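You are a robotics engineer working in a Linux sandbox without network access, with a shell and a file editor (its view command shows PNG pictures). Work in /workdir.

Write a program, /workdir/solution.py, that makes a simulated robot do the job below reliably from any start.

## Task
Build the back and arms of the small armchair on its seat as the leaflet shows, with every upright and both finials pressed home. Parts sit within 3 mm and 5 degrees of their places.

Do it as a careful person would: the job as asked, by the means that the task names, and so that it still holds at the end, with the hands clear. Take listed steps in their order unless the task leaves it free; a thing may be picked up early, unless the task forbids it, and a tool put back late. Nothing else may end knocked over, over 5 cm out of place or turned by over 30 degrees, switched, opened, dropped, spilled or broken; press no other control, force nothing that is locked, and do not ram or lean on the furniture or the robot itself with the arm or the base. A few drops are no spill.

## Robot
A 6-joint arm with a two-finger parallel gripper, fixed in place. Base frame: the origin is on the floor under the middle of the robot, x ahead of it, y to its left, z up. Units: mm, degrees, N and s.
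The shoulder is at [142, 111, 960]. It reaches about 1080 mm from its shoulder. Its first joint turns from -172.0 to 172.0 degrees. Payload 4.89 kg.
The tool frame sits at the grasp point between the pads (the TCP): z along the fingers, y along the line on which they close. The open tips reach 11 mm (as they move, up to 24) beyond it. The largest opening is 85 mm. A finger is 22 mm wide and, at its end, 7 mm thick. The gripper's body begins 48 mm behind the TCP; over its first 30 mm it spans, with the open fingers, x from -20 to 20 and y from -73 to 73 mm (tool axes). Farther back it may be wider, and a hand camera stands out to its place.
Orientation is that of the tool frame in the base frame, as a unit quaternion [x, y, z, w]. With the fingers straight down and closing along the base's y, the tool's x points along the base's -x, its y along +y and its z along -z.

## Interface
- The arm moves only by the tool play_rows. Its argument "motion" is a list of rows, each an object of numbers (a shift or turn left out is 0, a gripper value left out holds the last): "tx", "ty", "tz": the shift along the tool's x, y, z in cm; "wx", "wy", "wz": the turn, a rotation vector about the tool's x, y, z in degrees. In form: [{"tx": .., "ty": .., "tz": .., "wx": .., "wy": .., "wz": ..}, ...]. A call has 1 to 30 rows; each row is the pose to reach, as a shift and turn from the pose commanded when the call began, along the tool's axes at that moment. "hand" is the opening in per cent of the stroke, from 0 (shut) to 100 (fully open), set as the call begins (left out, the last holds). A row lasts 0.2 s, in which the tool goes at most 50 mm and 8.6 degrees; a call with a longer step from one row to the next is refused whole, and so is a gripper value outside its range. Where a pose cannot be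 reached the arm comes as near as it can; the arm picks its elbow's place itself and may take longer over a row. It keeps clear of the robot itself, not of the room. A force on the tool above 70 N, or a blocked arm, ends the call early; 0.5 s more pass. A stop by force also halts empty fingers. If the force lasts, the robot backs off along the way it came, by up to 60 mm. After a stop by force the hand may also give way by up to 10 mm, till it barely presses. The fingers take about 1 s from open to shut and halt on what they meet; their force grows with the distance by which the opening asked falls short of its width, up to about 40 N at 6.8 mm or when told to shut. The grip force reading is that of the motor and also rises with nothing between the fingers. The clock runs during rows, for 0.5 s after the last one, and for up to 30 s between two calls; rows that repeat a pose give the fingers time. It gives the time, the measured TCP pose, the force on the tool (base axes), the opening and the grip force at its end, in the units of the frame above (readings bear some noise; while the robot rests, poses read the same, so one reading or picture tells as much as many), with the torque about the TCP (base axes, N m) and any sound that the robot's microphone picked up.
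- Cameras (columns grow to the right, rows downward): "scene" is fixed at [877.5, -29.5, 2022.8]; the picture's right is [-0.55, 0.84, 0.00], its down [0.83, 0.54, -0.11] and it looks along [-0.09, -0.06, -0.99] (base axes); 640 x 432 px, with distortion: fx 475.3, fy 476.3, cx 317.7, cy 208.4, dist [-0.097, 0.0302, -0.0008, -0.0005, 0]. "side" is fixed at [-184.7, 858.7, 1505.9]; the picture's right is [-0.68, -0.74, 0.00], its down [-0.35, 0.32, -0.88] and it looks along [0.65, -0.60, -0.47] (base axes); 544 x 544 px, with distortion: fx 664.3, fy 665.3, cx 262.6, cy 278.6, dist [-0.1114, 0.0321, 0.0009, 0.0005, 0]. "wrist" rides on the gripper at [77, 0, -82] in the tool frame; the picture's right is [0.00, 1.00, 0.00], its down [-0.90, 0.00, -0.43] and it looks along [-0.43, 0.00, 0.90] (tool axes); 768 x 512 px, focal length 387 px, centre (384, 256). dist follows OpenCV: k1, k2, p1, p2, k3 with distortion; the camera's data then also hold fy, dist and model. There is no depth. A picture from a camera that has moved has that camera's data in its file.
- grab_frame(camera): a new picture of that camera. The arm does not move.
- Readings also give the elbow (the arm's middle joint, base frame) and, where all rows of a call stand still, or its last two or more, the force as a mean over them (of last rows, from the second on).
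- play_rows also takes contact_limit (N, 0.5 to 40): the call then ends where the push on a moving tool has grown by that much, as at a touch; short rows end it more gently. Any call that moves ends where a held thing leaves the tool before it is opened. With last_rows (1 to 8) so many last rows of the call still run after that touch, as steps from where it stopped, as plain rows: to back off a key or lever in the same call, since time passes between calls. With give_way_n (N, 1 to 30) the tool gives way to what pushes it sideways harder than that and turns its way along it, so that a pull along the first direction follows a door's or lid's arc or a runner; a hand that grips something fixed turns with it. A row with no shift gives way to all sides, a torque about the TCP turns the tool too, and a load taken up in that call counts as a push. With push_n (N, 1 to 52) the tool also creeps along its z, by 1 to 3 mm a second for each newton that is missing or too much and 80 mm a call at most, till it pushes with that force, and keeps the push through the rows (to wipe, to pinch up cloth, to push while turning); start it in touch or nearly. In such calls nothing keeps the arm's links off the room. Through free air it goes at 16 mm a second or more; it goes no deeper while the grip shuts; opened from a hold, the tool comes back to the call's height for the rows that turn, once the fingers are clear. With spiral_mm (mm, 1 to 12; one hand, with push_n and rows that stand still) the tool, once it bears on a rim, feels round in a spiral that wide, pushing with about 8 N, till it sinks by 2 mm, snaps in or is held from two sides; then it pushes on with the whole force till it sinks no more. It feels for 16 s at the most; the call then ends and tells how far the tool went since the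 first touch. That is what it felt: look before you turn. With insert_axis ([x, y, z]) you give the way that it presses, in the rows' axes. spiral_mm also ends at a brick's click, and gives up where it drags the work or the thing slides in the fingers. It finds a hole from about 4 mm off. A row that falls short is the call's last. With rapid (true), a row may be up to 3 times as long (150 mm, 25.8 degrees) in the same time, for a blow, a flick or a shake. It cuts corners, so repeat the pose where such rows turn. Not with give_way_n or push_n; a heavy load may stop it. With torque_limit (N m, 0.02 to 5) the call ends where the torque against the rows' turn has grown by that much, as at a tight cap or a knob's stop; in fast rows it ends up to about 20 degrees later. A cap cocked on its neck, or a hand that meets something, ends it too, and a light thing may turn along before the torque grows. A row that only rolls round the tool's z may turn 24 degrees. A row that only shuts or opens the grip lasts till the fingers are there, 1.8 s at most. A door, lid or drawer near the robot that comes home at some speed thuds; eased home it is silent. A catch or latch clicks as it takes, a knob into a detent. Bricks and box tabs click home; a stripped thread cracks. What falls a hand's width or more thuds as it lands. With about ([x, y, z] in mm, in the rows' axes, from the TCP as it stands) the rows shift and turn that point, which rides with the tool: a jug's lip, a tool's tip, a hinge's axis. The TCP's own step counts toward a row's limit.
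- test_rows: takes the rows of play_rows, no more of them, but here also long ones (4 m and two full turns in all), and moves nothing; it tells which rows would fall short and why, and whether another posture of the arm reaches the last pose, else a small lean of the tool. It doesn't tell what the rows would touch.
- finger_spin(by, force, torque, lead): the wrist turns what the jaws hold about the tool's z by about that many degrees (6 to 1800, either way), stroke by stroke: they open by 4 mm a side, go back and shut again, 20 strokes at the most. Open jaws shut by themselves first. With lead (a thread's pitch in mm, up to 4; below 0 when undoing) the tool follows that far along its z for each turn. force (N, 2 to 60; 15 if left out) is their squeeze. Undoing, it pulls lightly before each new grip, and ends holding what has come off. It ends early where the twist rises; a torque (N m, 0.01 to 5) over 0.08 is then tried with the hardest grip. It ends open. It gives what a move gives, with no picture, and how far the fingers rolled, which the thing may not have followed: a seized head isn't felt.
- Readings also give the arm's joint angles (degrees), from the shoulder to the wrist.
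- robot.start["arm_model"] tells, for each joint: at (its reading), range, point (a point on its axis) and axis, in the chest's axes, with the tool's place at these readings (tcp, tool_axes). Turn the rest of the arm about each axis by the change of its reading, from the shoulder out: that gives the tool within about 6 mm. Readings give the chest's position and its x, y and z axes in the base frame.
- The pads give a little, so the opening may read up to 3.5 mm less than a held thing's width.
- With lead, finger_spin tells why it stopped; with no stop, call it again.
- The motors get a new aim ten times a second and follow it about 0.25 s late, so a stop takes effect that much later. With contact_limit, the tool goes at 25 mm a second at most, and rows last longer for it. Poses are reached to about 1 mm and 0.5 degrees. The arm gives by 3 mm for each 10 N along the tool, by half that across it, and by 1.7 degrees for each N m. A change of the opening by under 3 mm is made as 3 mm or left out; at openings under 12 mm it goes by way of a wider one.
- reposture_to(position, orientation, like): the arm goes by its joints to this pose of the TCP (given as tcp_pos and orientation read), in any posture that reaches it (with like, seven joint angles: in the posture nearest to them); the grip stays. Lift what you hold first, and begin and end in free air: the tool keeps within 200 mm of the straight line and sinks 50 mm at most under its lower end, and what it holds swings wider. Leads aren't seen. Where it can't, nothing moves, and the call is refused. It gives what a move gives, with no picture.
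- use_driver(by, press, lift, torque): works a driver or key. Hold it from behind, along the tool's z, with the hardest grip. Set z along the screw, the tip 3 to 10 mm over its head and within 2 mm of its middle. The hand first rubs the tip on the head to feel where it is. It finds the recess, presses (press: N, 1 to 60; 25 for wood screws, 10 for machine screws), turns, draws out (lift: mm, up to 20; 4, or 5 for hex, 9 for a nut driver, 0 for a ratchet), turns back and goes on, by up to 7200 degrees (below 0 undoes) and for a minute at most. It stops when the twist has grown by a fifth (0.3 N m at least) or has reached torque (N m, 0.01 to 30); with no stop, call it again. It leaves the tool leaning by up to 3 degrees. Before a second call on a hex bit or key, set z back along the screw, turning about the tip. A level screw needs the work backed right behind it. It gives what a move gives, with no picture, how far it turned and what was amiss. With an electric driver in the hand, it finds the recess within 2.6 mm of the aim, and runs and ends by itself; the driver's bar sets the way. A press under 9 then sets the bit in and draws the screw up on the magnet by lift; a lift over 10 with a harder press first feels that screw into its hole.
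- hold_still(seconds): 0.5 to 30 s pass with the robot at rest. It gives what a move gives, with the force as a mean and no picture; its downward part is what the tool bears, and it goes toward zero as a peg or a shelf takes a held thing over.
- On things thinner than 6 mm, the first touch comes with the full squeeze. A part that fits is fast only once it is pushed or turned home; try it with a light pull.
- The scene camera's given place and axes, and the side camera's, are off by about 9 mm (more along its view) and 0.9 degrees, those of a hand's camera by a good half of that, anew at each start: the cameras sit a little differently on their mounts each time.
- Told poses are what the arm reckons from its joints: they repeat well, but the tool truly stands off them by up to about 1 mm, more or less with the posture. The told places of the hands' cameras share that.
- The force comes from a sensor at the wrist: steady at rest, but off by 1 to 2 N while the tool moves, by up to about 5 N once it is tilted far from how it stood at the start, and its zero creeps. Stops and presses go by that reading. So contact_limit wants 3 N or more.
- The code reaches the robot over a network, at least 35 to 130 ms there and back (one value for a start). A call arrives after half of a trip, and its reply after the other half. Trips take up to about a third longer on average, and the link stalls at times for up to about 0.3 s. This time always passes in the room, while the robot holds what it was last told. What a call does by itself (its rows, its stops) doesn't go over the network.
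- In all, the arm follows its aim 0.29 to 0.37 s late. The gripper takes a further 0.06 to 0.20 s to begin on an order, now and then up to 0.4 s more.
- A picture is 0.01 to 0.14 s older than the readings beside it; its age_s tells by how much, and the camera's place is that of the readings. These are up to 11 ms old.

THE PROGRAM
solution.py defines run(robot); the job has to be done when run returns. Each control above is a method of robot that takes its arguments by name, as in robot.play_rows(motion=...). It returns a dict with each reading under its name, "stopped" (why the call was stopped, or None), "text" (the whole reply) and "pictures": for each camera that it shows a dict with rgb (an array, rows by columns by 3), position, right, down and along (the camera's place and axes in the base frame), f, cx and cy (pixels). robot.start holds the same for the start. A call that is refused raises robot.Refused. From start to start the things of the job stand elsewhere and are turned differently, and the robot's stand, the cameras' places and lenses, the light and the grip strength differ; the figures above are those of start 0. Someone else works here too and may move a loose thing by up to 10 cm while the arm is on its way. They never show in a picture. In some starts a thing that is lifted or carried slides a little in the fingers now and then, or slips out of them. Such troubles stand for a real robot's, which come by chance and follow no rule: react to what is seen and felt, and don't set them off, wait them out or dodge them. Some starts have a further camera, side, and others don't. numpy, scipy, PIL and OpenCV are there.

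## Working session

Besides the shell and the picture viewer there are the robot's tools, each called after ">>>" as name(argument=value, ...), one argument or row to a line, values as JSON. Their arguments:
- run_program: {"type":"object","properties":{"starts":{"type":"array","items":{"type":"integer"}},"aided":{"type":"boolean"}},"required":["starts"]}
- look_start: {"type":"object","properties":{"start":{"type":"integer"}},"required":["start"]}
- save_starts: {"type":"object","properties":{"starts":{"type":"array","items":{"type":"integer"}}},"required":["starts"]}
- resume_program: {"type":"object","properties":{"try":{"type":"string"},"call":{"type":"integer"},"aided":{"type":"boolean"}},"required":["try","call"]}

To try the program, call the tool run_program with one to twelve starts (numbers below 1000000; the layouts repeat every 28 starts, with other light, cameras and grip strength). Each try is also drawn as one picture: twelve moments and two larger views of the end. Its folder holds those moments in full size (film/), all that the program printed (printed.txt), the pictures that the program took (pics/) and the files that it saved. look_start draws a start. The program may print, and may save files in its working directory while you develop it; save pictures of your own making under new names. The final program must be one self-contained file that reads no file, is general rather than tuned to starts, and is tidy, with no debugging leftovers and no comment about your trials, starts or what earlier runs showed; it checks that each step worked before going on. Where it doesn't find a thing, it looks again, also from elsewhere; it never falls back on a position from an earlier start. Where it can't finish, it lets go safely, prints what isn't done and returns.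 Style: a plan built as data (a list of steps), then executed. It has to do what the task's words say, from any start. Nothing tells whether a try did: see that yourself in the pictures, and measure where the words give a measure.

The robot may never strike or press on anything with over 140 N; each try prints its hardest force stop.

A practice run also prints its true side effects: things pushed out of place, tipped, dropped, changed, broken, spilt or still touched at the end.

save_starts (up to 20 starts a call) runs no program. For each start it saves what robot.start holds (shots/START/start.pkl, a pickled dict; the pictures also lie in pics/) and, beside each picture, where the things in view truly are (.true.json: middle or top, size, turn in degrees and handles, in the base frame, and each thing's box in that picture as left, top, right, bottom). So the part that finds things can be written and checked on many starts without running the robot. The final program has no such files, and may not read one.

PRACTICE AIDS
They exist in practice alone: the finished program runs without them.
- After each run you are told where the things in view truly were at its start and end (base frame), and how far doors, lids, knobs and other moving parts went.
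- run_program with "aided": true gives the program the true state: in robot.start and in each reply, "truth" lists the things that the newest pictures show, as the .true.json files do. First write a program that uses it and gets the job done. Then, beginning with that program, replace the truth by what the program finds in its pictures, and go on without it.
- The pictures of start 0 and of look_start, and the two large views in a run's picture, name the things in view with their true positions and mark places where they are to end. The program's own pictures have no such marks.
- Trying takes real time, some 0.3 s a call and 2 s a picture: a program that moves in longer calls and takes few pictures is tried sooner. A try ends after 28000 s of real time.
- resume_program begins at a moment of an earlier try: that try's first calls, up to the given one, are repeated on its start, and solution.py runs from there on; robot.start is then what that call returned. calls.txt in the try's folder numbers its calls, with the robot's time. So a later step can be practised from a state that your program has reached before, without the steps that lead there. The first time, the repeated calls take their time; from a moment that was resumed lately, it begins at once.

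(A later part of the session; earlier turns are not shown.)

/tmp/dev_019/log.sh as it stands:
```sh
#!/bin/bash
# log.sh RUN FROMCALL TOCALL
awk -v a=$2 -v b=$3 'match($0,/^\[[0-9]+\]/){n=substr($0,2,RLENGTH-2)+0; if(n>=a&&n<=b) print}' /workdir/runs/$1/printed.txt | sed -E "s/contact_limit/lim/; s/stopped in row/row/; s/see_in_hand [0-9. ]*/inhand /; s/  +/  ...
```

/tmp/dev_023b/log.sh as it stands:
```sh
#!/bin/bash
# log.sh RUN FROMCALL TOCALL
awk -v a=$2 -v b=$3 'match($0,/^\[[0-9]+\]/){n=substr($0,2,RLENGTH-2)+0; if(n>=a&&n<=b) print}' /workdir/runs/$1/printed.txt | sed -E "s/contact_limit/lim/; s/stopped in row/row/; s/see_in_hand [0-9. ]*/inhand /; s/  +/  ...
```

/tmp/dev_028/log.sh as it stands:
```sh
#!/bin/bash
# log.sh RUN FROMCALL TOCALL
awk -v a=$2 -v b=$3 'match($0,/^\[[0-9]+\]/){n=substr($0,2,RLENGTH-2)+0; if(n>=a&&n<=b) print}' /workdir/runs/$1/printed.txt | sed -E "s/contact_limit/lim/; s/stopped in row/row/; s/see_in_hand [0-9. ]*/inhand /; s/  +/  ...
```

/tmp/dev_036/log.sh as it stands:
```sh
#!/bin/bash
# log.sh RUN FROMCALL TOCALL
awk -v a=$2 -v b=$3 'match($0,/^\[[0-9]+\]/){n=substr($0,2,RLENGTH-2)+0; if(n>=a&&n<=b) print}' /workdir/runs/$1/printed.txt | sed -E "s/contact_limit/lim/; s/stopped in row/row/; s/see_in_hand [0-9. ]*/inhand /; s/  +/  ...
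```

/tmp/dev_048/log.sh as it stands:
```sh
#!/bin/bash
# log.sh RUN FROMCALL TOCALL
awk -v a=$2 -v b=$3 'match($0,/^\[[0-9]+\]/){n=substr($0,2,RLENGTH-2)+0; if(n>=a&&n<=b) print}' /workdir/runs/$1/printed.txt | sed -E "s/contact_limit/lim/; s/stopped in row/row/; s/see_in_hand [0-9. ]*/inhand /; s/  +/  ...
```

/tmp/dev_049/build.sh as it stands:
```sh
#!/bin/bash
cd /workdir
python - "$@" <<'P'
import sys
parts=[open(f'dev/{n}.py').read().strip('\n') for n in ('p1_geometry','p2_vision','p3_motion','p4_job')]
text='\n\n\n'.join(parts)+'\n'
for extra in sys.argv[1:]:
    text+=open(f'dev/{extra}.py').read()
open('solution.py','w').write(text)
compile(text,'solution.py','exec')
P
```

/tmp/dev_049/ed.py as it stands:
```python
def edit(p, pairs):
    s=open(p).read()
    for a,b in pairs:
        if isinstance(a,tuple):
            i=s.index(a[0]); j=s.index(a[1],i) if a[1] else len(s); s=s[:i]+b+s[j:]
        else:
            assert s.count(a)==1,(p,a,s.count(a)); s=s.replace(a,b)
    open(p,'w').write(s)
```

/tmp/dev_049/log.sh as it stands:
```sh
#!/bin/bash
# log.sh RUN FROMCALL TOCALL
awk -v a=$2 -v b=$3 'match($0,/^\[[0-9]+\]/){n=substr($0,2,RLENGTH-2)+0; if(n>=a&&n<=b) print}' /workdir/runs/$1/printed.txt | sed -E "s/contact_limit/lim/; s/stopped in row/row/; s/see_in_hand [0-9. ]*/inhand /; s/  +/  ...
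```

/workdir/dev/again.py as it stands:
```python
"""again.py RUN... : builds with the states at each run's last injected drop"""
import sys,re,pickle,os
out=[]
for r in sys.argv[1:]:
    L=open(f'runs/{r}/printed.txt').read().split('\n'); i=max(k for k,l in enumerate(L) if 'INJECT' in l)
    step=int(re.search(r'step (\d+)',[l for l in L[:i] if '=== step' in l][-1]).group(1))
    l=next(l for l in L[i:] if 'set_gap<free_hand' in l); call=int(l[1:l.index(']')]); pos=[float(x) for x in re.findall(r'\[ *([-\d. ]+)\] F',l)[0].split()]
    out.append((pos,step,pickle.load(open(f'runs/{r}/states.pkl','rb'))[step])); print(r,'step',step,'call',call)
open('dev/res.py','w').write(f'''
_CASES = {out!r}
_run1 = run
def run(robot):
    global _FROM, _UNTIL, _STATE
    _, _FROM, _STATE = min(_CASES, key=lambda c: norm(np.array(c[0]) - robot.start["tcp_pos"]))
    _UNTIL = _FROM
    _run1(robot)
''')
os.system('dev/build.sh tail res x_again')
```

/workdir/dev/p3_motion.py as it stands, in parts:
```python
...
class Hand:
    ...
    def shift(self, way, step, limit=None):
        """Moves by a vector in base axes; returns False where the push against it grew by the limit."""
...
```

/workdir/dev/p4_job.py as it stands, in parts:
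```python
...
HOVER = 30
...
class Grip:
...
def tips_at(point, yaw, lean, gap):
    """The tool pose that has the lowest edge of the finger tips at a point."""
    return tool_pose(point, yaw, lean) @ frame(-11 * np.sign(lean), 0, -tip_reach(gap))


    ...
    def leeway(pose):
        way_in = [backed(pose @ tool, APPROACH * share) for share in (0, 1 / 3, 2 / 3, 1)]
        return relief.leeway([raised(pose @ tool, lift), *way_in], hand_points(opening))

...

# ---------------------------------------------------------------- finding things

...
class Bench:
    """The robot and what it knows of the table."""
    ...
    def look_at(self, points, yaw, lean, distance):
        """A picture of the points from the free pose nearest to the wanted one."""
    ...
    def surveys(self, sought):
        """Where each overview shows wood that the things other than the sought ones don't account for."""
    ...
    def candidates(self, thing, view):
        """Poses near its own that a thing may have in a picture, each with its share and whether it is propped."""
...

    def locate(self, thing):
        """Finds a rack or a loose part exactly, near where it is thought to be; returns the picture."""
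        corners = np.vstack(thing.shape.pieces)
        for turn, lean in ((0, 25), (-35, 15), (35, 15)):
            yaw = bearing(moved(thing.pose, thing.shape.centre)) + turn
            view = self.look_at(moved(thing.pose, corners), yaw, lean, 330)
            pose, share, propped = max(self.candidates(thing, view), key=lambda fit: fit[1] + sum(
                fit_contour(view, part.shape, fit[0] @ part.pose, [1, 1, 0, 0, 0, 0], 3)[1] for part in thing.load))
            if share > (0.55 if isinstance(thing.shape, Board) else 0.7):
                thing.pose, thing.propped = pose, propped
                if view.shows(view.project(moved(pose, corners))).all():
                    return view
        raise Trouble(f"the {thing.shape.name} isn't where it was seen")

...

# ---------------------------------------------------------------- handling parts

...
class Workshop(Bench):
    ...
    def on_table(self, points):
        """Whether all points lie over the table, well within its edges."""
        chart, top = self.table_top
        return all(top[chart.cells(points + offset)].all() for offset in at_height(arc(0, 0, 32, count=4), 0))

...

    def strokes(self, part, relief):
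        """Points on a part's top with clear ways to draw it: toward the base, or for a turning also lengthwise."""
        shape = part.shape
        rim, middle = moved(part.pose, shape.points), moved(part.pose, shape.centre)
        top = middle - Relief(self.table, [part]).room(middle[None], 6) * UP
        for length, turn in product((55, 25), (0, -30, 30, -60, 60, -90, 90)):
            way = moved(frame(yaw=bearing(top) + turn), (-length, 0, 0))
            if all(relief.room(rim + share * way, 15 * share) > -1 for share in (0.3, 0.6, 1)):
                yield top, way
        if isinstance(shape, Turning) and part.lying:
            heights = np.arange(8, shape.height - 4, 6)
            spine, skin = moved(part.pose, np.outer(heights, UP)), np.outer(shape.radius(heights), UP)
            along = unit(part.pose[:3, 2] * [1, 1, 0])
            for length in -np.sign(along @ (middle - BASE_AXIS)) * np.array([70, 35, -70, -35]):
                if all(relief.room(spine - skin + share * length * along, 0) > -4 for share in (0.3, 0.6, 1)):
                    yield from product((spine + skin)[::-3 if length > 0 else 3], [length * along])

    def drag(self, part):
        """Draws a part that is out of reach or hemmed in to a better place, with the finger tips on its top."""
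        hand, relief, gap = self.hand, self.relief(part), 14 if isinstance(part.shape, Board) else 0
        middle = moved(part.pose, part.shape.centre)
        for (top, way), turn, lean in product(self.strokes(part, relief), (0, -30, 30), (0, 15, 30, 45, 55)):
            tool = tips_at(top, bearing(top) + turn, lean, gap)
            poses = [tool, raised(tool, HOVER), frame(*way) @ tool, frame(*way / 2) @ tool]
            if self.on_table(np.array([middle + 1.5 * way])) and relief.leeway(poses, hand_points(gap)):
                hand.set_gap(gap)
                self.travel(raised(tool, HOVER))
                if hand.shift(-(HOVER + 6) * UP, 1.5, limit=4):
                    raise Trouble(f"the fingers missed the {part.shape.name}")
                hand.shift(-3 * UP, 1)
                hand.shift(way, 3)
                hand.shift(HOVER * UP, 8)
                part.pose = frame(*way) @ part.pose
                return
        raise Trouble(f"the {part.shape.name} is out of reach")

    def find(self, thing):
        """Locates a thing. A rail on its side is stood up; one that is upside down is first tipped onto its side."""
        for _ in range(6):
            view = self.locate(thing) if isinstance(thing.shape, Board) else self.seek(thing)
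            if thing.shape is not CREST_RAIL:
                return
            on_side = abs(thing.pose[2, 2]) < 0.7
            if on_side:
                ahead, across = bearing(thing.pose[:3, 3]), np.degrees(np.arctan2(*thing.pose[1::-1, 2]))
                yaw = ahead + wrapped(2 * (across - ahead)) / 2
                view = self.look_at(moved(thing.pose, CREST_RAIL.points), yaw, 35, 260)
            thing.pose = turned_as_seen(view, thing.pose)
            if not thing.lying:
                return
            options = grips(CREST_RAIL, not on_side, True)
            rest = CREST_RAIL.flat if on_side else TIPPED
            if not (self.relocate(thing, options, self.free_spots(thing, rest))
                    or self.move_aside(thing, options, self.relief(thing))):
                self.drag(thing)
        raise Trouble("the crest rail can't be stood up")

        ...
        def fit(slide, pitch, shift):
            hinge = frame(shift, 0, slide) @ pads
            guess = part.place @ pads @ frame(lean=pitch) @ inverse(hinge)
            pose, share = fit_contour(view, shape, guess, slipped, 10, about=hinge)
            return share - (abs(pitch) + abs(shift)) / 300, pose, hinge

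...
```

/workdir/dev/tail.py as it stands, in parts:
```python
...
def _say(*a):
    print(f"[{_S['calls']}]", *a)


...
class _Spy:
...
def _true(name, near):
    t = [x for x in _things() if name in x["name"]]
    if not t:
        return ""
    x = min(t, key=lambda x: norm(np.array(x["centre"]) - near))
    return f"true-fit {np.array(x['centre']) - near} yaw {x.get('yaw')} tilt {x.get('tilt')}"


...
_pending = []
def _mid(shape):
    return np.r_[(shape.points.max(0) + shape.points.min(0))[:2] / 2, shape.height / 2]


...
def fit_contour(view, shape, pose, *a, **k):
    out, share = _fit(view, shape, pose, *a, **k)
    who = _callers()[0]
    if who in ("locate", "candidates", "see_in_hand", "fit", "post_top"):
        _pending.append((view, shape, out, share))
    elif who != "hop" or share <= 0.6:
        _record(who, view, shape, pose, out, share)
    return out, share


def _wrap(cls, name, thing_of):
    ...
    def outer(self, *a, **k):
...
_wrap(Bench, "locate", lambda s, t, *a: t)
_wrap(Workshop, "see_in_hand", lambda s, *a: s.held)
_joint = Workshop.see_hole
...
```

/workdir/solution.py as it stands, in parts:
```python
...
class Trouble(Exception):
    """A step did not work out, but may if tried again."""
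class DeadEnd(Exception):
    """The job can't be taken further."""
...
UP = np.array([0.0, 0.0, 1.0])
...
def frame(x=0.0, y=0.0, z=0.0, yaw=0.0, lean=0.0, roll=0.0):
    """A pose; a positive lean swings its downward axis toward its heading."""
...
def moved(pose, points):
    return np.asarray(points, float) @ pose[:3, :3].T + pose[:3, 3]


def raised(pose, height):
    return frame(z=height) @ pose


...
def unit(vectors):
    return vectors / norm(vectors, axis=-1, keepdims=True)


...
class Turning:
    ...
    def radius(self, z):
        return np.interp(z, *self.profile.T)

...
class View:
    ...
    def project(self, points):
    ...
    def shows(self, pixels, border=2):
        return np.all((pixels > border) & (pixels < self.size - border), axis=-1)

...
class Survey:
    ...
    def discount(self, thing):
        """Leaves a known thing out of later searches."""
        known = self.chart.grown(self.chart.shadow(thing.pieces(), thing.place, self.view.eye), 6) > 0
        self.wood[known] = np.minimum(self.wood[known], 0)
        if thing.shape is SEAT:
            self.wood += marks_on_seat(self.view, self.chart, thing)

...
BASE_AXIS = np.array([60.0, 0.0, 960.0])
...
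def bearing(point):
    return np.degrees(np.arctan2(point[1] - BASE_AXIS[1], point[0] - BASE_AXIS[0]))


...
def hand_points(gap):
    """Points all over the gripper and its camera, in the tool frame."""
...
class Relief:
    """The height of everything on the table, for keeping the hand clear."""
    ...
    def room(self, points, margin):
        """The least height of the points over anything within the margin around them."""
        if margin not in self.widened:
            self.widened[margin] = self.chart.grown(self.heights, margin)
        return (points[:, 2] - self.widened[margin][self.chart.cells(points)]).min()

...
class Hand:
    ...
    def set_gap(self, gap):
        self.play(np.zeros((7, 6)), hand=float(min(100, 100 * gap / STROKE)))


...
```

```bash
cd /workdir; dev/log.sh 055_start111 0 70 150 | grep -vE "find (tall|short rack|chair|crest)" | sed -E 's/moved \[[^]]*\]//' | head -32
```

```text
[0] === step 9 press in short spindle t=0
[0] TROUBLE there is no free place to look from in look_at<locate<outer<seek
[3] find short spindle [854. -132. 748.8 -0. -88.8 180.] 0.63 true-fit [8. -1. 0.7] yaw 89.0 tilt 91
[5] fit#0 locate 0.78 0.97 short spindle  share 0.97 yaw 179.3 true-fit [-0.9 -1.9 -0.7] yaw 89.0 tilt 91
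[6] set_gap<drag<fetch hand: 0.0 [708.6 -116.7 980.1] F [-1.1 -1.6 -1.7] M0.27 gap 0.0 17.0 
[12] shift<drag<fetch lim: 4 [738.9 -131.3 777.5] F [-0.9 -0.6 -0.1] M0.18 gap 0.0 14.0 row 25: touch 
[13] shift<drag<fetch [739.1 -131.4 777.2] F [-2.4 -0.3 5.5] M0.21 gap 0.0 13.8 
[14] shift<drag<fetch [669.3 -130.6 774.6] F [-0.4 -0.7 -0.6] M0.14 gap 0.0 17.8 
[15] shift<drag<fetch [668.9 -130.5 805.3] F [-0.7 -0.6 -1.3] M0.21 gap 0.0 17.0 
[21] TROUBLE the short spindle isnt where it was seen in locate<outer<seek<find
[21] fit#1 locate 0.59 0.67 short spindle  share 0.67 yaw 0.3 true-fit [17.3 -2.1 -1.7] yaw 90.0 tilt 91
[24] find short spindle [726. -132. 748.8 180. -88.8 180.] 0.59 true-fit [4. -3. -0.3] yaw 90.0 tilt 91
[26] fit#2 locate 0.97 0.79 short spindle  share 0.97 yaw -179.9 true-fit [-1.1 -2.2 -1.7] yaw 90.0 tilt 91
[27] set_gap<drag<fetch hand: 0.0 [713.1 -120. 976.5] F [-1.6 -0.9 -1.3] M0.24 gap 0.0 17.9 
[33] shift<drag<fetch lim: 4 [736. -132. 777.] F [-2.9 -0. 1.5] M0.28 gap 0.0 17.1 
[34] shift<drag<fetch [735.9 -132. 776.9] F [-2.9 0.4 7.6] M0.28 gap 0.0 14.2 
[35] shift<drag<fetch [666.3 -131.9 773.3] F [-1.2 -0.6 -1.2] M0.20 gap 0.0 17.5 
[36] shift<drag<fetch [666.3 -131.7 803.1] F [-1.8 -1. -1.7] M0.31 gap 0.0 17.2 
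[42] fit#3 locate 0.50 0.77 short spindle  share 0.77 yaw -2.3 true-fit [9.8 -2.7 -1.7] yaw 87.0 tilt 91
[43] set_gap<drag<fetch hand: 0.0 [648.8 -117.6 980.2] F [-1.8 -0.9 -1.3] M0.31 gap 0.0 17.3 
[49] shift<drag<fetch lim: 4 [726.9 -132.2 774.9] F [-2.4 -0.7 -1.] M0.33 gap 0.0 14.0 row 25: touch 
[50] shift<drag<fetch [726.8 -132.4 774.4] F [-3.1 -0.2 4.6] M0.36 gap 0.0 14.2 
[51] shift<drag<fetch [657.2 -130.1 772.9] F [-0.6 -2.5 0.] M0.30 gap 0.0 17.4 
[52] shift<drag<fetch [656.9 -129.6 802.] F [-1.9 -1. -1.9] M0.31 gap 0.0 17.6 
[54] fit#4 locate 0.53 0.47 short spindle  share 0.74 yaw 175.6 true-fit [31.9 -4.6 -18.4] yaw 88.0 tilt 91
[55] set_gap<drag<fetch hand: 0.0 [637.8 -118.1 980.4] F [-1.8 -0.5 -2.1] M0.32 gap 0.0 17.2 
[57] shift<drag<fetch lim: 4 [708.2 -128.1 806.7] F [-0.8 -0.7 -1.2] M0.21 gap 0.0 17.4 
[57] TROUBLE the fingers missed the short spindle in drag<fetch<carry_out
[58] set_gap<free_hand hand: 11.8 [708.2 -128.2 806.7] F [-0.8 -0.8 -1.2] M0.20 gap 10.0 0.0 
[64] fit#5 locate 0.97 0.83 short spindle  share 0.97 yaw 178.1 true-fit [-0.4 -2. -1.7] yaw 88.0 tilt 91
[65] set_gap<drag<fetch hand: 0.0 [687. -120.8 997.4] F [-1.9 -0.5 -1.2] M0.25 gap 0.0 19.2 
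```

```bash
cd /workdir; python - <<'E'
import sys; sys.path.insert(0,'dev')
from ed import edit
edit('dev/p4_job.py',[
(("    def locate(self, thing):","# ---------------------------------------------------------------- handling"),
'''    def close_looks(self, thing):
        for turn, lean in ((0, 25), (-35, 15), (35, 15)):
            yaw = bearing(moved(thing.pose, thing.shape.centre)) + turn
            yield self.look_at(moved(thing.pose, np.vstack(thing.shape.pieces)), yaw, lean, 330)

    def locate(self, thing):
        """Finds a rack or a board exactly, near where it is thought to be; returns the picture."""
        for view in self.close_looks(thing):
            pose, share, propped = max(self.candidates(thing, view), key=lambda fit: fit[1] + sum(
                fit_contour(view, part.shape, fit[0] @ part.pose, [1, 1, 0, 0, 0, 0], 3)[1] for part in thing.load))
            if share > 0.55:
                thing.pose, thing.propped = pose, propped
                if view.shows(view.project(moved(pose, np.vstack(thing.shape.pieces)))).all():
                    return view
        raise Trouble(f"the {thing.shape.name} isn't where it was seen")

    def pinpoint(self, part):
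        """Finds a loose turning exactly, if it is near its pose; it takes several pictures to tell how high it lies."""
        def agreement(pose, _, propped):
            return np.mean([fit_contour(view, part.shape, pose, [0.6, 0.6, 0.6, 0, 0, 0], 4, not propped)[1]
                            for view in views])

        with suppress(Trouble):
            views = list(self.close_looks(part))
            best = max((fit for view in views for fit in self.candidates(part, view)), key=lambda fit: agreement(*fit))
            if agreement(*best) > 0.6:
                part.pose, _, part.propped = best
                return True
        return False

    def seek(self, part):
        """Finds a loose turning. From afar it is easily mistaken, so likely places are checked from close by."""
        if self.pinpoint(part):
            return
        for survey in self.surveys([part]):
            for _ in range(3):
                part.pose, share = survey.find(part)
                if share > 0.2 and self.pinpoint(part):
                    return
                survey.discount(part)
        raise DeadEnd(f"the {part.shape.name} isn't to be seen")


'''),
(("    def strokes(self, part, relief):","                hand.set_gap(gap)"),
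'''    def drag(self, part):
        """Draws a part that is out of reach or hemmed in to a better place, with the finger tips on its top."""
        hand, relief, middle = self.hand, self.relief(part), moved(part.pose, part.shape.centre)
        for way, (tool, gap) in product(strokes(part, relief), touches(part)):
            poses = [raised(tool, HOVER), *(frame(*share * way) @ tool for share in (0, 0.5, 1))]
            if self.on_table(np.array([middle + 1.5 * way])) and relief.leeway(poses, hand_points(gap)):
'''),
("""        \"\"\"Locates a thing. A rail on its side is stood up; one that is upside down is first tipped onto its side.\"\"\"
""","""        \"\"\"Locates a thing. A rail on its side is stood up; one that is upside down is first tipped onto its side.\"\"\"
        if isinstance(thing.shape, Turning):
            return self.seek(thing)
"""),
("self.locate(thing) if isinstance(thing.shape, Board) else self.seek(thing)","self.locate(thing)"),
("# ---------------------------------------------------------------- finding things",
'''def touches(part):
    """Tool poses and openings that put the finger tips on a part: on a board's top, or astride a turning."""
    shape, leans = part.shape, (0, 15, 30, 45, 55)
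    if isinstance(shape, Turning) and part.lying:
        heading = np.degrees(np.arctan2(*part.pose[1::-1, 2]))
        stations = sorted(range(12, int(shape.height) - 8, 14), key=lambda z: -shape.radius(z))
        for z, turn, lean in product(stations, (0, 180), leans):
            gap = round(1.6 * shape.radius(z))
            yield tips_at(moved(part.pose, z * UP) + 0.4 * gap * UP, heading + turn, lean, gap), gap
    else:
        middle = moved(part.pose, shape.centre)
        top = middle - Relief(0, [part]).room(middle[None], 6) * UP
        yield from ((tips_at(top, bearing(top), lean, 14), 14) for lean in leans)


def strokes(part, relief):
    """Clear ways to draw a part: toward the base, or a lying turning also along its length."""
    shape, middle = part.shape, moved(part.pose, part.shape.centre)
    for length, turn in product((55, 25), (0, -30, 30, -60, 60, -90, 90)):
        way = moved(frame(yaw=bearing(middle) + turn), (-length, 0, 0))
        if all(relief.room(moved(part.pose, shape.points) + share * way, 15 * share) > -1 for share in (0.3, 0.6, 1)):
            yield way
    if isinstance(shape, Turning) and part.lying:
        heights = np.arange(4, shape.height, 6)
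        underside = moved(part.pose, np.outer(heights, UP)) - np.outer(shape.radius(heights), UP)
        along = unit(part.pose[:3, 2] * [1, 1, 0])
        for way in np.outer((-70, -35, 70, 35), along * np.sign(along @ (middle - BASE_AXIS))):
            if all(relief.room(underside + share * way, 0) > -4 for share in (0.3, 0.6, 1)):
                yield way


# ---------------------------------------------------------------- finding things'''),
])
edit('dev/tail.py',[('"candidates", "see_in_hand"','"candidates", "agreement", "see_in_hand"'),
('_wrap(Workshop, "see_in_hand"','''_pin = Bench.pinpoint


def _pin2(self, part):
    _pending.clear()
    out = _pin(self, part)
    _say("pinpoint", out, part.propped, [round(float(p[3]), 2) for p in _pending[-3:]], moved(part.pose, part.shape.centre), _true(part.shape.name, moved(part.pose, _mid(part.shape))))
    return out


Bench.pinpoint = _pin2
_wrap(Workshop, "see_in_hand"''')])
E
grep -n "^# ----.*finding" -B4 dev/p4_job.py | head; grep -n "^def touches" -B4 dev/p4_job.py; python dev/again.py 051_start111 051_start113 051_start114 051_start115; python -m pyflakes solution.py 2>&1 | head
```

```text
159-            if all(relief.room(underside + share * way, 0) > -4 for share in (0.3, 0.6, 1)):
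160-                yield way
161-
162-
163:# ---------------------------------------------------------------- finding things
128-    """The grips that work at a place."""
129-    return [grip for grip in options if roomiest(relief, place, grip.entry, grip.opening, lift, spins)[1]]
130-
131-
132:def touches(part):
051_start111 step 9 call 667
051_start113 step 2 call 67
051_start114 step 3 call 143
051_start115 step 6 call 361
python3.13: No module named pyflakes
```

>>> resume_program(
  try="runs/051_start111",
  call=667,
  aided=true,
)

```text
start 111: the program ran to its end; ended at 1511 s after 55 calls; force stops 0; side effects: none; picture: runs/056_start111/film.png
truly, at the start (base frame, mm): chair arm middle [791.0, -320.0, 749.0], turned -98.0 degrees; chair arm middle [746.0, -444.0, 749.0], turned -76.0 degrees; curved crest rail middle [742.0, 455.0, 761.0], turned 173.0 degrees; back post middle [738.0, 348.0, 883.0], turned -77.0 degrees; back post middle [751.0, 294.0, 883.0], turned -77.0 degrees; long spindle middle [683.0, 336.0, 863.0], turned -77.0 degrees; long spindle middle [696.0, 281.0, 863.0], turned -77.0 degrees; long spindle middle [629.0, 323.0, 863.0], turned -77.0 degrees; long spindle middle [642.0, 268.0, 863.0], turned -77.0 degrees; long spindle middle [581.0, 283.0, 863.0], turned -77.0 degrees; arm stump middle [844.0, -182.0, 814.0], turned -93.0 degrees; arm stump middle [842.0, -238.0, 814.0], turned -93.0 degrees; short spindle middle [788.0, -179.0, 814.0], turned -93.0 degrees; short spindle middle [786.0, -235.0, 814.0], turned -93.0 degrees; ball finial middle [732.0, -177.0, 791.0], turned -93.0 degrees; ball finial middle [730.0, -232.0, 791.0], turned -93.0 degrees
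truly, at the end (base frame, mm): chair arm middle [791.0, -320.0, 749.0], turned -98.0 degrees; chair arm middle [746.0, -444.0, 749.0], turned -76.0 degrees; curved crest rail middle [742.0, 455.0, 761.0], turned 173.0 degrees; back post middle [799.0, 169.0, 882.0], turned -94.0 degrees; back post middle [801.0, -71.0, 882.0], turned -116.0 degrees; long spindle middle [813.0, 125.0, 861.0], turned -101.0 degrees; long spindle middle [814.0, -27.0, 861.0], turned -45.0 degrees; long spindle middle [822.0, 87.0, 861.0], turned -105.0 degrees; long spindle middle [822.0, 11.0, 861.0], turned -36.0 degrees; long spindle middle [825.0, 49.0, 862.0], turned -72.0 degrees; arm stump middle [844.0, -182.0, 814.0], turned -93.0 degrees; arm stump middle [842.0, -238.0, 814.0], turned -93.0 degrees; short spindle middle [796.0, -133.0, 748.0], turned 89.0 degrees; short spindle middle [786.0, -235.0, 814.0], turned -93.0 degrees; ball finial middle [732.0, -177.0, 791.0], turned -93.0 degrees; ball finial middle [730.0, -232.0, 791.0], turned -93.0 degrees
[45] pinpoint True False [0.96, 0.98, 0.98] [ 797.4 -131.   748.7] true-fit [-1.4 -2.  -0.7] yaw 89.0 tilt 91
[45] TROUBLE the short spindle is out of reach in drag<fetch<press_in<carry_out
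[48] find tall rack [656. 304. 740.  14.  -0.   0.] 0.94 
[48] find short rack [ 783.8 -208.1  740.    -2.    -0.     0. ] 0.93 
[48] find chair arm [ 831.5 -422.2  740.    14.    -0.     0. ] 0.88 true-fit [ 1.  -0.2  0. ] yaw -76.0 tilt 0
[48] find chair arm [ 877.3 -332.5  740.    -8.    -0.     0. ] 0.86 true-fit [2.  0.2 0. ] yaw -98.0 tilt 0
[48] find crest rail [737.1 464.  740.  -96.   -0.    0. ] 0.63 true-fit [ 5.8 -1.   0. ] yaw 173.0 tilt 0
[54] pinpoint True False [0.98, 0.97, 0.97] [ 797.4 -130.8  748.7] true-fit [-1.4 -2.2 -0.7] yaw 89.0 tilt 91
[54] TROUBLE the short spindle is out of reach in drag<fetch<press_in<carry_out
Stopped, as the short spindle is out of reach. Not done: press in short spindle, press in short spindle, press in arm stump, press in arm stump, put on chair arm, put on chair arm, put on crest rail, press on finial, press on finial.
.                                                                                                                                                                                                                                                                                                                                                                                                                                                                                                                                                                                                                                                                                                                            
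.                                                                                                                                                                                                                                                                                                                                                                                                                                                                                                                                                                                                                                                                                                                            
calls 55 real 130 cpu 39
```

>>> resume_program(
  try="runs/051_start114",
  call=143,
  aided=true,
)

```text
start 114: the program ran to its end; ended at 690 s after 172 calls; force stops 0; side effects: none; picture: runs/057_start114/film.png
truly, at the start (base frame, mm): chair arm middle [787.0, -388.0, 749.0], turned -102.0 degrees; chair arm middle [734.0, -526.0, 749.0], turned -91.0 degrees; curved crest rail middle [887.0, 450.0, 761.0], turned 14.0 degrees; back post middle [838.0, 280.0, 883.0], turned -98.0 degrees; back post middle [831.0, 224.0, 883.0], turned -98.0 degrees; long spindle middle [783.0, 287.0, 863.0], turned -98.0 degrees; long spindle middle [775.0, 232.0, 863.0], turned -98.0 degrees; long spindle middle [727.0, 295.0, 863.0], turned -98.0 degrees; long spindle middle [720.0, 239.0, 863.0], turned -98.0 degrees; long spindle middle [668.0, 275.0, 863.0], turned -98.0 degrees; arm stump middle [785.0, -234.0, 814.0], turned -89.0 degrees; arm stump middle [786.0, -290.0, 814.0], turned -89.0 degrees; short spindle middle [729.0, -235.0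, 814.0], turned -89.0 degrees; short spindle middle [730.0, -291.0, 814.0], turned -89.0 degrees; ball finial middle [673.0, -235.0, 791.0], turned -89.0 degrees; ball finial middle [674.0, -291.0, 791.0], turned -89.0 degrees
truly, at the end (base frame, mm): chair arm middle [787.0, -388.0, 749.0], turned -102.0 degrees; chair arm middle [734.0, -526.0, 749.0], turned -91.0 degrees; curved crest rail middle [887.0, 450.0, 761.0], turned 14.0 degrees; back post middle [838.0, 280.0, 883.0], turned -98.0 degrees; back post middle [831.0, 224.0, 883.0], turned -98.0 degrees; long spindle middle [783.0, 287.0, 863.0], turned -98.0 degrees; long spindle middle [775.0, 232.0, 863.0], turned -98.0 degrees; long spindle middle [727.0, 295.0, 863.0], turned -98.0 degrees; long spindle middle [872.0, -39.0, 861.0], turned 58.0 degrees; long spindle middle [876.0, -1.0, 861.0], turned -135.0 degrees; arm stump middle [785.0, -234.0, 814.0], turned -89.0 degrees; arm stump middle [786.0, -290.0, 814.0], turned -89.0 degrees; short spindle middle [729.0, -235.0, 814.0], turned -89.0 degrees; short spindle middle [730.0, -291.0, 814.0], turned -89.0 degrees; ball finial middle [673.0, -235.0, 791.0], turned -89.0 degrees; ball finial middle [674.0, -291.0, 791.0], turned -89.0 degrees
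l_down<_feel2 {'contact_limit': 5} [857.3 -52.1 827.7] F [-1.  -1.1  0.6] M0.06 gap 14.4 36.5 stopped in row 14: touch  
[160] left 12.7
[161]    shift<feel_down<_feel2 {'contact_limit': 9} [857.  -52.6 825.3] F [-1.2 -0.8  3.8] M0.19 gap 14.4 36.7   
[162]    shift<feel_down<_feel2 {'contact_limit': 9} [857.1 -52.7 818.5] F [-1.2 -0.7  1.1] M0.09 gap 14.4 36.2 stopped in row 9: touch  
[162] left 3.7
[163]    shift<press<press_in  [857.4 -52.5 818.6] F [-1.2 -0.4  4.9] M0.11 gap 14.4 37.2   
[164]    shift<press<press_in  [857.3 -52.8 818.5] F [-2.   0.3 10.4] M0.23 gap 14.4 36.7   
[165]    shift<press<press_in  [857.  -52.7 818.1] F [-1.4 -0.3 13.5] M0.22 gap 14.4 37.0   
[166]    shift<press<press_in  [857.  -53.  814.5] F [-1.5 -0.7 11.4] M0.26 gap 14.4 36.4  snap 
[167]    shift<relax<press  [857.  -52.7 814.6] F [ 0.1 -1.6  4. ] M0.18 gap 14.4 36.5   
[168]    shift<relax<press  [857.1 -52.7 814.7] F [-0.4 -0.9  0.7] M0.13 gap 14.0 37.0   
[169]    set_gap<let_go<press_in {'hand': 30.6} [857.1 -52.7 814.7] F [-0.8 -0.8  0.5] M0.07 gap 26.0 0.1   
.                                                                                                                                                                                                                                                                                                                                                                                                                                                                                                                                                                                                                                                                                                                            
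.                                                                                                                                                                                                                                                                                                                                                                                                                                                                                                                                                                                                                                                                                                                            
calls 172 real 285 cpu 37
```

```bash
cd /workdir; for r in 056_start111 057_start114; do dev/log.sh $r 0 400 150 | grep -E "pinpoint|TROUBLE|confirm|drag<fetch \[|take<|snap" | sed -E 's/moved \[[^]]*\]//' | head -18; done
```

```text
[0] TROUBLE there is no free place to look from in look_at<close_looks<pinpoint<_pin2
[0] pinpoint False False [] [-3000. 0. 7.3] 
[9] pinpoint True False [0.97, 0.87, 0.96] [797.3 -131.3 748.7] true-fit [-1.3 -1.7 -0.7] yaw 89.0 tilt 91
[9] TROUBLE the short spindle is out of reach in drag<fetch<carry_out
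[18] pinpoint True False [0.93, 0.97, 0.99] [797.3 -131.1 748.7] true-fit [-1.3 -1.9 -0.7] yaw 89.0 tilt 91
[18] TROUBLE the short spindle is out of reach in drag<fetch<carry_out
[27] pinpoint True False [0.96, 0.94, 0.97] [797.2 -131. 748.7] true-fit [-1.2 -2. -0.7] yaw 89.0 tilt 91
[27] TROUBLE the short spindle is out of reach in drag<fetch<carry_out
[36] pinpoint True False [0.96, 0.98, 0.97] [797.6 -131.3 748.7] true-fit [-1.6 -1.7 -0.7] yaw 89.0 tilt 91
[36] TROUBLE the short spindle is out of reach in drag<fetch<carry_out
[45] pinpoint True False [0.96, 0.98, 0.98] [797.4 -131. 748.7] true-fit [-1.4 -2. -0.7] yaw 89.0 tilt 91
[45] TROUBLE the short spindle is out of reach in drag<fetch<carry_out
[54] pinpoint True False [0.98, 0.97, 0.97] [797.4 -130.8 748.7] true-fit [-1.4 -2.2 -0.7] yaw 89.0 tilt 91
[54] TROUBLE the short spindle is out of reach in drag<fetch<carry_out
[0] TROUBLE there is no free place to look from in look_at<close_looks<pinpoint<_pin2
[0] pinpoint False False [] [-3000. 0. 6.6] 
[9] pinpoint True True [0.92, 0.43, 0.9] [728. 186.5 757.3] true-fit [1. 1.5 -4.3] yaw 88.0 tilt 86
[17] shift<drag<fetch [741.3 182.8 782.2] F [-0.8 -2.5 3.1] M0.06 gap 10.4 0.8 
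[18] shift<drag<fetch [708.2 193.8 781.4] F [0.2 -0.3 0.8] M0.13 gap 10.0 0.6 
[19] shift<drag<fetch [708.2 193.5 811.3] F [0. -0.7 -0.1] M0.14 gap 10.0 0.1 
[31] pinpoint True True [0.9, 0.47, 0.92] [714.6 189.9 755.8] true-fit [0.4 2.1 -2.8] yaw -119.0 tilt 87
[39] shift<drag<fetch [612.4 221.1 773.2] F [-2.2 1.6 6.8] M0.19 gap 8.4 2.5 
[40] shift<drag<fetch [545.6 241.4 770.7] F [-0.9 0.6 0.9] M0.15 gap 7.2 0.1 
[41] shift<drag<fetch [545. 241.4 800.5] F [-1.2 0.5 0.8] M0.17 gap 7.2 0.0 
[54] pinpoint True True [0.77, 0.6, 0.72] [693.5 198.4 752.8] true-fit [20.5 -4.4 0.2] yaw -117.0 tilt 87
[62] shift<drag<fetch [616.8 218.2 772.5] F [-1. -1.7 8.7] M0.23 gap 12.8 5.1 
[63] shift<drag<fetch [582.1 228.1 769.7] F [-1.2 0.3 1.2] M0.18 gap 13.2 6.2 
[64] shift<drag<fetch [582. 227.8 799.] F [-1.2 0.5 1.1] M0.17 gap 13.2 6.3 
[67] TROUBLE the hand was row 15: the held thing left the tool; the commanded pose is now the measured one in glide<travel<look_at<close_looks
[67] pinpoint False True [] [659.6 207.2 752.8] true-fit [23.4 -8.2 -5.8] yaw 79.0 tilt 91
[77] pinpoint True False [0.94, 0.75, 0.95] [683.8 202.3 747.3] true-fit [0.2 0.7 -0.3] yaw 79.0 tilt 91
[78] set_gap<take<relocate hand: 29.4 [657.4 177.4 990.2] F [-1.4 -0.4 0.8] M0.15 gap 24.8 0.1 
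```

```bash
cd /workdir; python - <<'E'
import sys; sys.path.insert(0,'dev')
from ed import edit
edit('dev/p4_job.py',[("                hand.shift(way, 3)\n                hand.shift(HOVER * UP, 8)","                hand.shift(way, 3)\n                hand.set_gap(hand.gap + 4)\n                hand.shift(HOVER * UP, 8)")])
E
dev/build.sh tail; seq 0 27 | xargs -P2 -n7 python dev/mock.py > /tmp/mock_new.txt; grep -c '<' /tmp/mock_new.txt; grep -o DRAG /tmp/mock_new.txt | wc -l; wc -l /tmp/mock_new.txt
```

```text
0
6
28 /tmp/mock_new.txt
```

>>> run_program(
  starts=[84,104,106,110,117,118,119,120,121,122,123,124],
  aided=true,
)

```text
start 84: the program ran to its end; ended at 1950 s after 1048 calls; force stops 0; side effects: none; picture: runs/058_start84/film.png
truly, at the start (base frame, mm): chair arm middle [840.0, -426.0, 749.0], turned -90.0 degrees; chair arm middle [857.0, -582.0, 749.0], turned -28.0 degrees; curved crest rail middle [788.0, 427.0, 761.0], turned 154.0 degrees; back post middle [856.0, 288.0, 883.0], turned -83.0 degrees; back post middle [863.0, 232.0, 883.0], turned -83.0 degrees; long spindle middle [800.0, 281.0, 863.0], turned -83.0 degrees; long spindle middle [807.0, 226.0, 863.0], turned -83.0 degrees; long spindle middle [745.0, 275.0, 863.0], turned -83.0 degrees; long spindle middle [751.0, 219.0, 863.0], turned -83.0 degrees; long spindle middle [692.0, 240.0, 863.0], turned -83.0 degrees; arm stump middle [846.0, -279.0, 814.0], turned -96.0 degrees; arm stump middle [840.0, -335.0, 814.0], turned -96.0 degrees; short spindle middle [790.0, -274.0, 814.0], turned -96.0 degrees; short spindle middle [784.0, -329.0, 814.0], turned -96.0 degrees; ball finial middle [734.0, -268.0, 791.0], turned -96.0 degrees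; ball finial middle [729.0, -324.0, 791.0], turned -96.0 degrees
truly, at the end (base frame, mm): chair arm middle [809.0, -170.0, 876.0], turned -90.0 degrees; chair arm middle [809.0, 70.0, 876.0], turned -90.0 degrees; curved crest rail middle [905.0, -50.0, 983.0], turned -90.0 degrees; back post middle [898.0, 70.0, 882.0], turned -129.0 degrees; back post middle [898.0, -170.0, 882.0], turned -116.0 degrees; long spindle middle [914.0, 26.0, 861.0], turned -158.0 degrees; long spindle middle [913.0, -126.0, 861.0], turned -93.0 degrees; long spindle middle [921.0, -12.0, 861.0], turned -111.0 degrees; long spindle middle [921.0, -88.0, 861.0], turned -47.0 degrees; long spindle middle [924.0, -50.0, 861.0], turned -108.0 degrees; arm stump middle [732.0, -170.0, 812.0], turned -90.0 degrees; arm stump middle [732.0, 70.0, 812.0], turned -98.0 degrees; short spindle middle [815.0, -170.0, 812.0], turned -88.0 degrees; short spindle middle [815.0, 70.0, 812.0], turned -66.0 degrees; ball finial middle [898.0, -170.0, 1020.0], turned -102.0 degrees; ball finial middle [898.0, 70.0, 1020.0], turned -61.0 degrees
] M0.20 gap 26.5 41.7   
[1036]    shift<feel_down<_feel2 {'contact_limit': 5} [ 890.5   68.9 1034.7] F [-0.1 -1.9  2.8] M0.18 gap 26.5 41.7 stopped in row 7: touch  
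[1036] left 0.6
[1037]    shift<press<press_in  [ 890.4   68.9 1034.5] F [ 0.  -1.5  7.1] M0.19 gap 26.5 41.9   
[1038]    shift<press<press_in  [ 890.4   68.9 1034.5] F [-0.2 -1.4 10.2] M0.13 gap 26.5 41.7   
[1039]    shift<press<press_in  [ 890.4   68.8 1034.4] F [-0.2 -1.4 14.6] M0.18 gap 26.5 41.5   
[1040]    shift<press<press_in  [ 890.3   68.7 1034.3] F [-0.4 -1.2 17.6] M0.19 gap 26.5 41.6   
[1041]    shift<press<press_in  [ 890.6   69.  1033.1] F [-0.4 -0.9 19.2] M0.17 gap 26.5 41.9  snap 
[1042]    shift<relax<press  [ 890.7   69.  1033.2] F [-0.2 -1.1  9.9] M0.19 gap 26.5 41.4   
[1043]    shift<relax<press  [ 890.8   69.  1033.2] F [ 0.2 -1.3  5.6] M0.20 gap 26.5 41.9   
[1044]    shift<relax<press  [ 890.8   69.  1033.2] F [ 0.1 -1.4  2.4] M0.26 gap 26.5 42.1   
[1045]    set_gap<let_go<press_in {'hand': 45.9} [ 890.8   69.  1033.2] F [-0.3 -1.5  1.8] M0.16 gap 39.2 0.0   
.                                                                                                                                                                                                                                                                                                                                                                                                                                                                                                                                                                                                                                                                                                                            
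.                                                                                                                                                                                                                                                                                                                                                                                                                                                                                                                                                                                                                                                                                                                            
calls 1048 real 2239 cpu 193

start 104: the program ran to its end; ended at 1621 s after 890 calls; force stops 0; side effects: none; picture: runs/058_start104/film.png
truly, at the start (base frame, mm): chair arm middle [711.0, -374.0, 749.0], turned -91.0 degrees; chair arm middle [651.0, -531.0, 749.0], turned -14.0 degrees; curved crest rail middle [659.0, 469.0, 761.0], turned 27.0 degrees; back post middle [748.0, 279.0, 883.0], turned -87.0 degrees; back post middle [751.0, 223.0, 883.0], turned -87.0 degrees; long spindle middle [692.0, 276.0, 863.0], turned -87.0 degrees; long spindle middle [695.0, 220.0, 863.0], turned -87.0 degrees; long spindle middle [636.0, 274.0, 863.0], turned -87.0 degrees; long spindle middle [639.0, 218.0, 863.0], turned -87.0 degrees; long spindle middle [582.0, 243.0, 863.0], turned -87.0 degrees; arm stump middle [771.0, -216.0, 814.0], turned -78.0 degrees; arm stump middle [782.0, -270.0, 814.0], turned -78.0 degrees; short spindle middle [716.0, -227.0, 814.0], turned -78.0 degrees; short spindle middle [728.0, -282.0, 814.0], turned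 -78.0 degrees; ball finial middle [661.0, -239.0, 791.0], turned -78.0 degrees; ball finial middle [673.0, -294.0, 791.0], turned -78.0 degrees
truly, at the end (base frame, mm): chair arm middle [658.0, -120.0, 876.0], turned -90.0 degrees; chair arm middle [659.0, 120.0, 876.0], turned -90.0 degrees; curved crest rail middle [755.0, 0.0, 983.0], turned -90.0 degrees; back post middle [748.0, 120.0, 882.0], turned -144.0 degrees; back post middle [748.0, -120.0, 882.0], turned -115.0 degrees; long spindle middle [763.0, 76.0, 861.0], turned -160.0 degrees; long spindle middle [763.0, -76.0, 861.0], turned -58.0 degrees; long spindle middle [771.0, 38.0, 861.0], turned -118.0 degrees; long spindle middle [771.0, -38.0, 861.0], turned -46.0 degrees; long spindle middle [774.0, 0.0, 861.0], turned -105.0 degrees; arm stump middle [582.0, -120.0, 812.0], turned -100.0 degrees; arm stump middle [582.0, 120.0, 812.0], turned -109.0 degrees; short spindle middle [665.0, -120.0, 812.0], turned -70.0 degrees; short spindle middle [665.0, 120.0, 812.0], turned -43.0 degrees; ball finial middle [748.0, 120.0, 1020.0], turned -52.0 degrees; ball finial middle [748.0, -120.0, 1020.0], turned -20.0 degrees
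6 ball finial moved [-0.3 -0.3 -0.  -0.   0.  -0. ] share 0.86 yaw 9.9 true-fit [-1.1 -0.3  0.3] yaw -52.0 tilt 1
[880]    shift<feel_down<_feel2 {'contact_limit': 5} [ 740.5  119.  1039.7] F [-1.3  2.5 -1.1] M0.38 gap 26.8 41.3   
[881]    shift<feel_down<_feel2 {'contact_limit': 5} [ 740.6  118.8 1034.3] F [0.2 3.2 0.9] M0.32 gap 26.8 41.6 stopped in row 7: touch  
[881] left -0.2
[882]    shift<press<press_in  [ 740.6  118.8 1034.2] F [-0.3  2.7  3.9] M0.26 gap 26.8 41.7   
[883]    shift<press<press_in  [ 740.6  118.8 1034.1] F [-0.9  2.7  9. ] M0.24 gap 26.8 41.7   
[884]    shift<press<press_in  [ 740.7  118.8 1033.9] F [-1.1  2.8 12.4] M0.29 gap 26.8 41.5   
[885]    shift<press<press_in  [ 741.   118.9 1032.7] F [-0.2  4.1 16.4] M0.35 gap 26.8 41.5  snap 
[886]    shift<relax<press  [ 741.   119.  1032.8] F [1.5 1.9 5.3] M0.36 gap 26.8 42.1   
[887]    shift<relax<press  [ 741.1  119.  1032.8] F [-0.5  2.7  0.8] M0.33 gap 26.8 41.8   
[888]    set_gap<let_go<press_in {'hand': 45.9} [ 741.1  119.  1032.8] F [-0.9  2.7 -0. ] M0.33 gap 39.1 0.1   
.                                                                                                                                                                                                                                                                                                                                                                                                                                                                                                                                                                                                                                                                                                                            
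.                                                                                                                                                                                                                                                                                                                                                                                                                                                                                                                                                                                                                                                                                                                            
calls 890 real 1656 cpu 95

start 106: the program ran to its end; ended at 2112 s after 1074 calls; force stops 0; side effects: none; picture: runs/058_start106/film.png
truly, at the start (base frame, mm): chair arm middle [873.0, -450.0, 749.0], turned -94.0 degrees; chair arm middle [825.0, -574.0, 749.0], turned 111.0 degrees; curved crest rail middle [923.0, 296.0, 761.0], turned -167.0 degrees; back post middle [867.0, 187.0, 883.0], turned -89.0 degrees; back post middle [867.0, 131.0, 883.0], turned -89.0 degrees; long spindle middle [811.0, 187.0, 863.0], turned -89.0 degrees; long spindle middle [811.0, 131.0, 863.0], turned -89.0 degrees; long spindle middle [755.0, 186.0, 863.0], turned -89.0 degrees; long spindle middle [755.0, 130.0, 863.0], turned -89.0 degrees; long spindle middle [699.0, 157.0, 863.0], turned -89.0 degrees; arm stump middle [918.0, -310.0, 814.0], turned -84.0 degrees; arm stump middle [923.0, -366.0, 814.0], turned -84.0 degrees; short spindle middle [862.0, -316.0, 814.0], turned -84.0 degrees; short spindle middle [867.0, -371.0, 814.0], turned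 -84.0 degrees; ball finial middle [806.0, -321.0, 791.0], turned -84.0 degrees; ball finial middle [812.0, -377.0, 791.0], turned -84.0 degrees
truly, at the end (base frame, mm): chair arm middle [809.0, 20.0, 876.0], turned -90.0 degrees; chair arm middle [809.0, -220.0, 876.0], turned -90.0 degrees; curved crest rail middle [905.0, -100.0, 983.0], turned -90.0 degrees; back post middle [898.0, 20.0, 882.0], turned -137.0 degrees; back post middle [898.0, -220.0, 882.0], turned -113.0 degrees; long spindle middle [914.0, -24.0, 861.0], turned -105.0 degrees; long spindle middle [914.0, -176.0, 861.0], turned -51.0 degrees; long spindle middle [921.0, -62.0, 861.0], turned -109.0 degrees; long spindle middle [922.0, -138.0, 861.0], turned -48.0 degrees; long spindle middle [924.0, -100.0, 861.0], turned -110.0 degrees; arm stump middle [732.0, -220.0, 813.0], turned -93.0 degrees; arm stump middle [732.0, 20.0, 812.0], turned -103.0 degrees; short spindle middle [815.0, -220.0, 812.0], turned -79.0 degrees; short spindle middle [815.0, 20.0, 812.0], turned -58.0 degrees; ball finial middle [898.0, -220.0, 1020.0], turned -104.0 degrees; ball finial middle [898.0, 20.0, 1020.0], turned -66.0 degrees
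 -67.0 tilt 1
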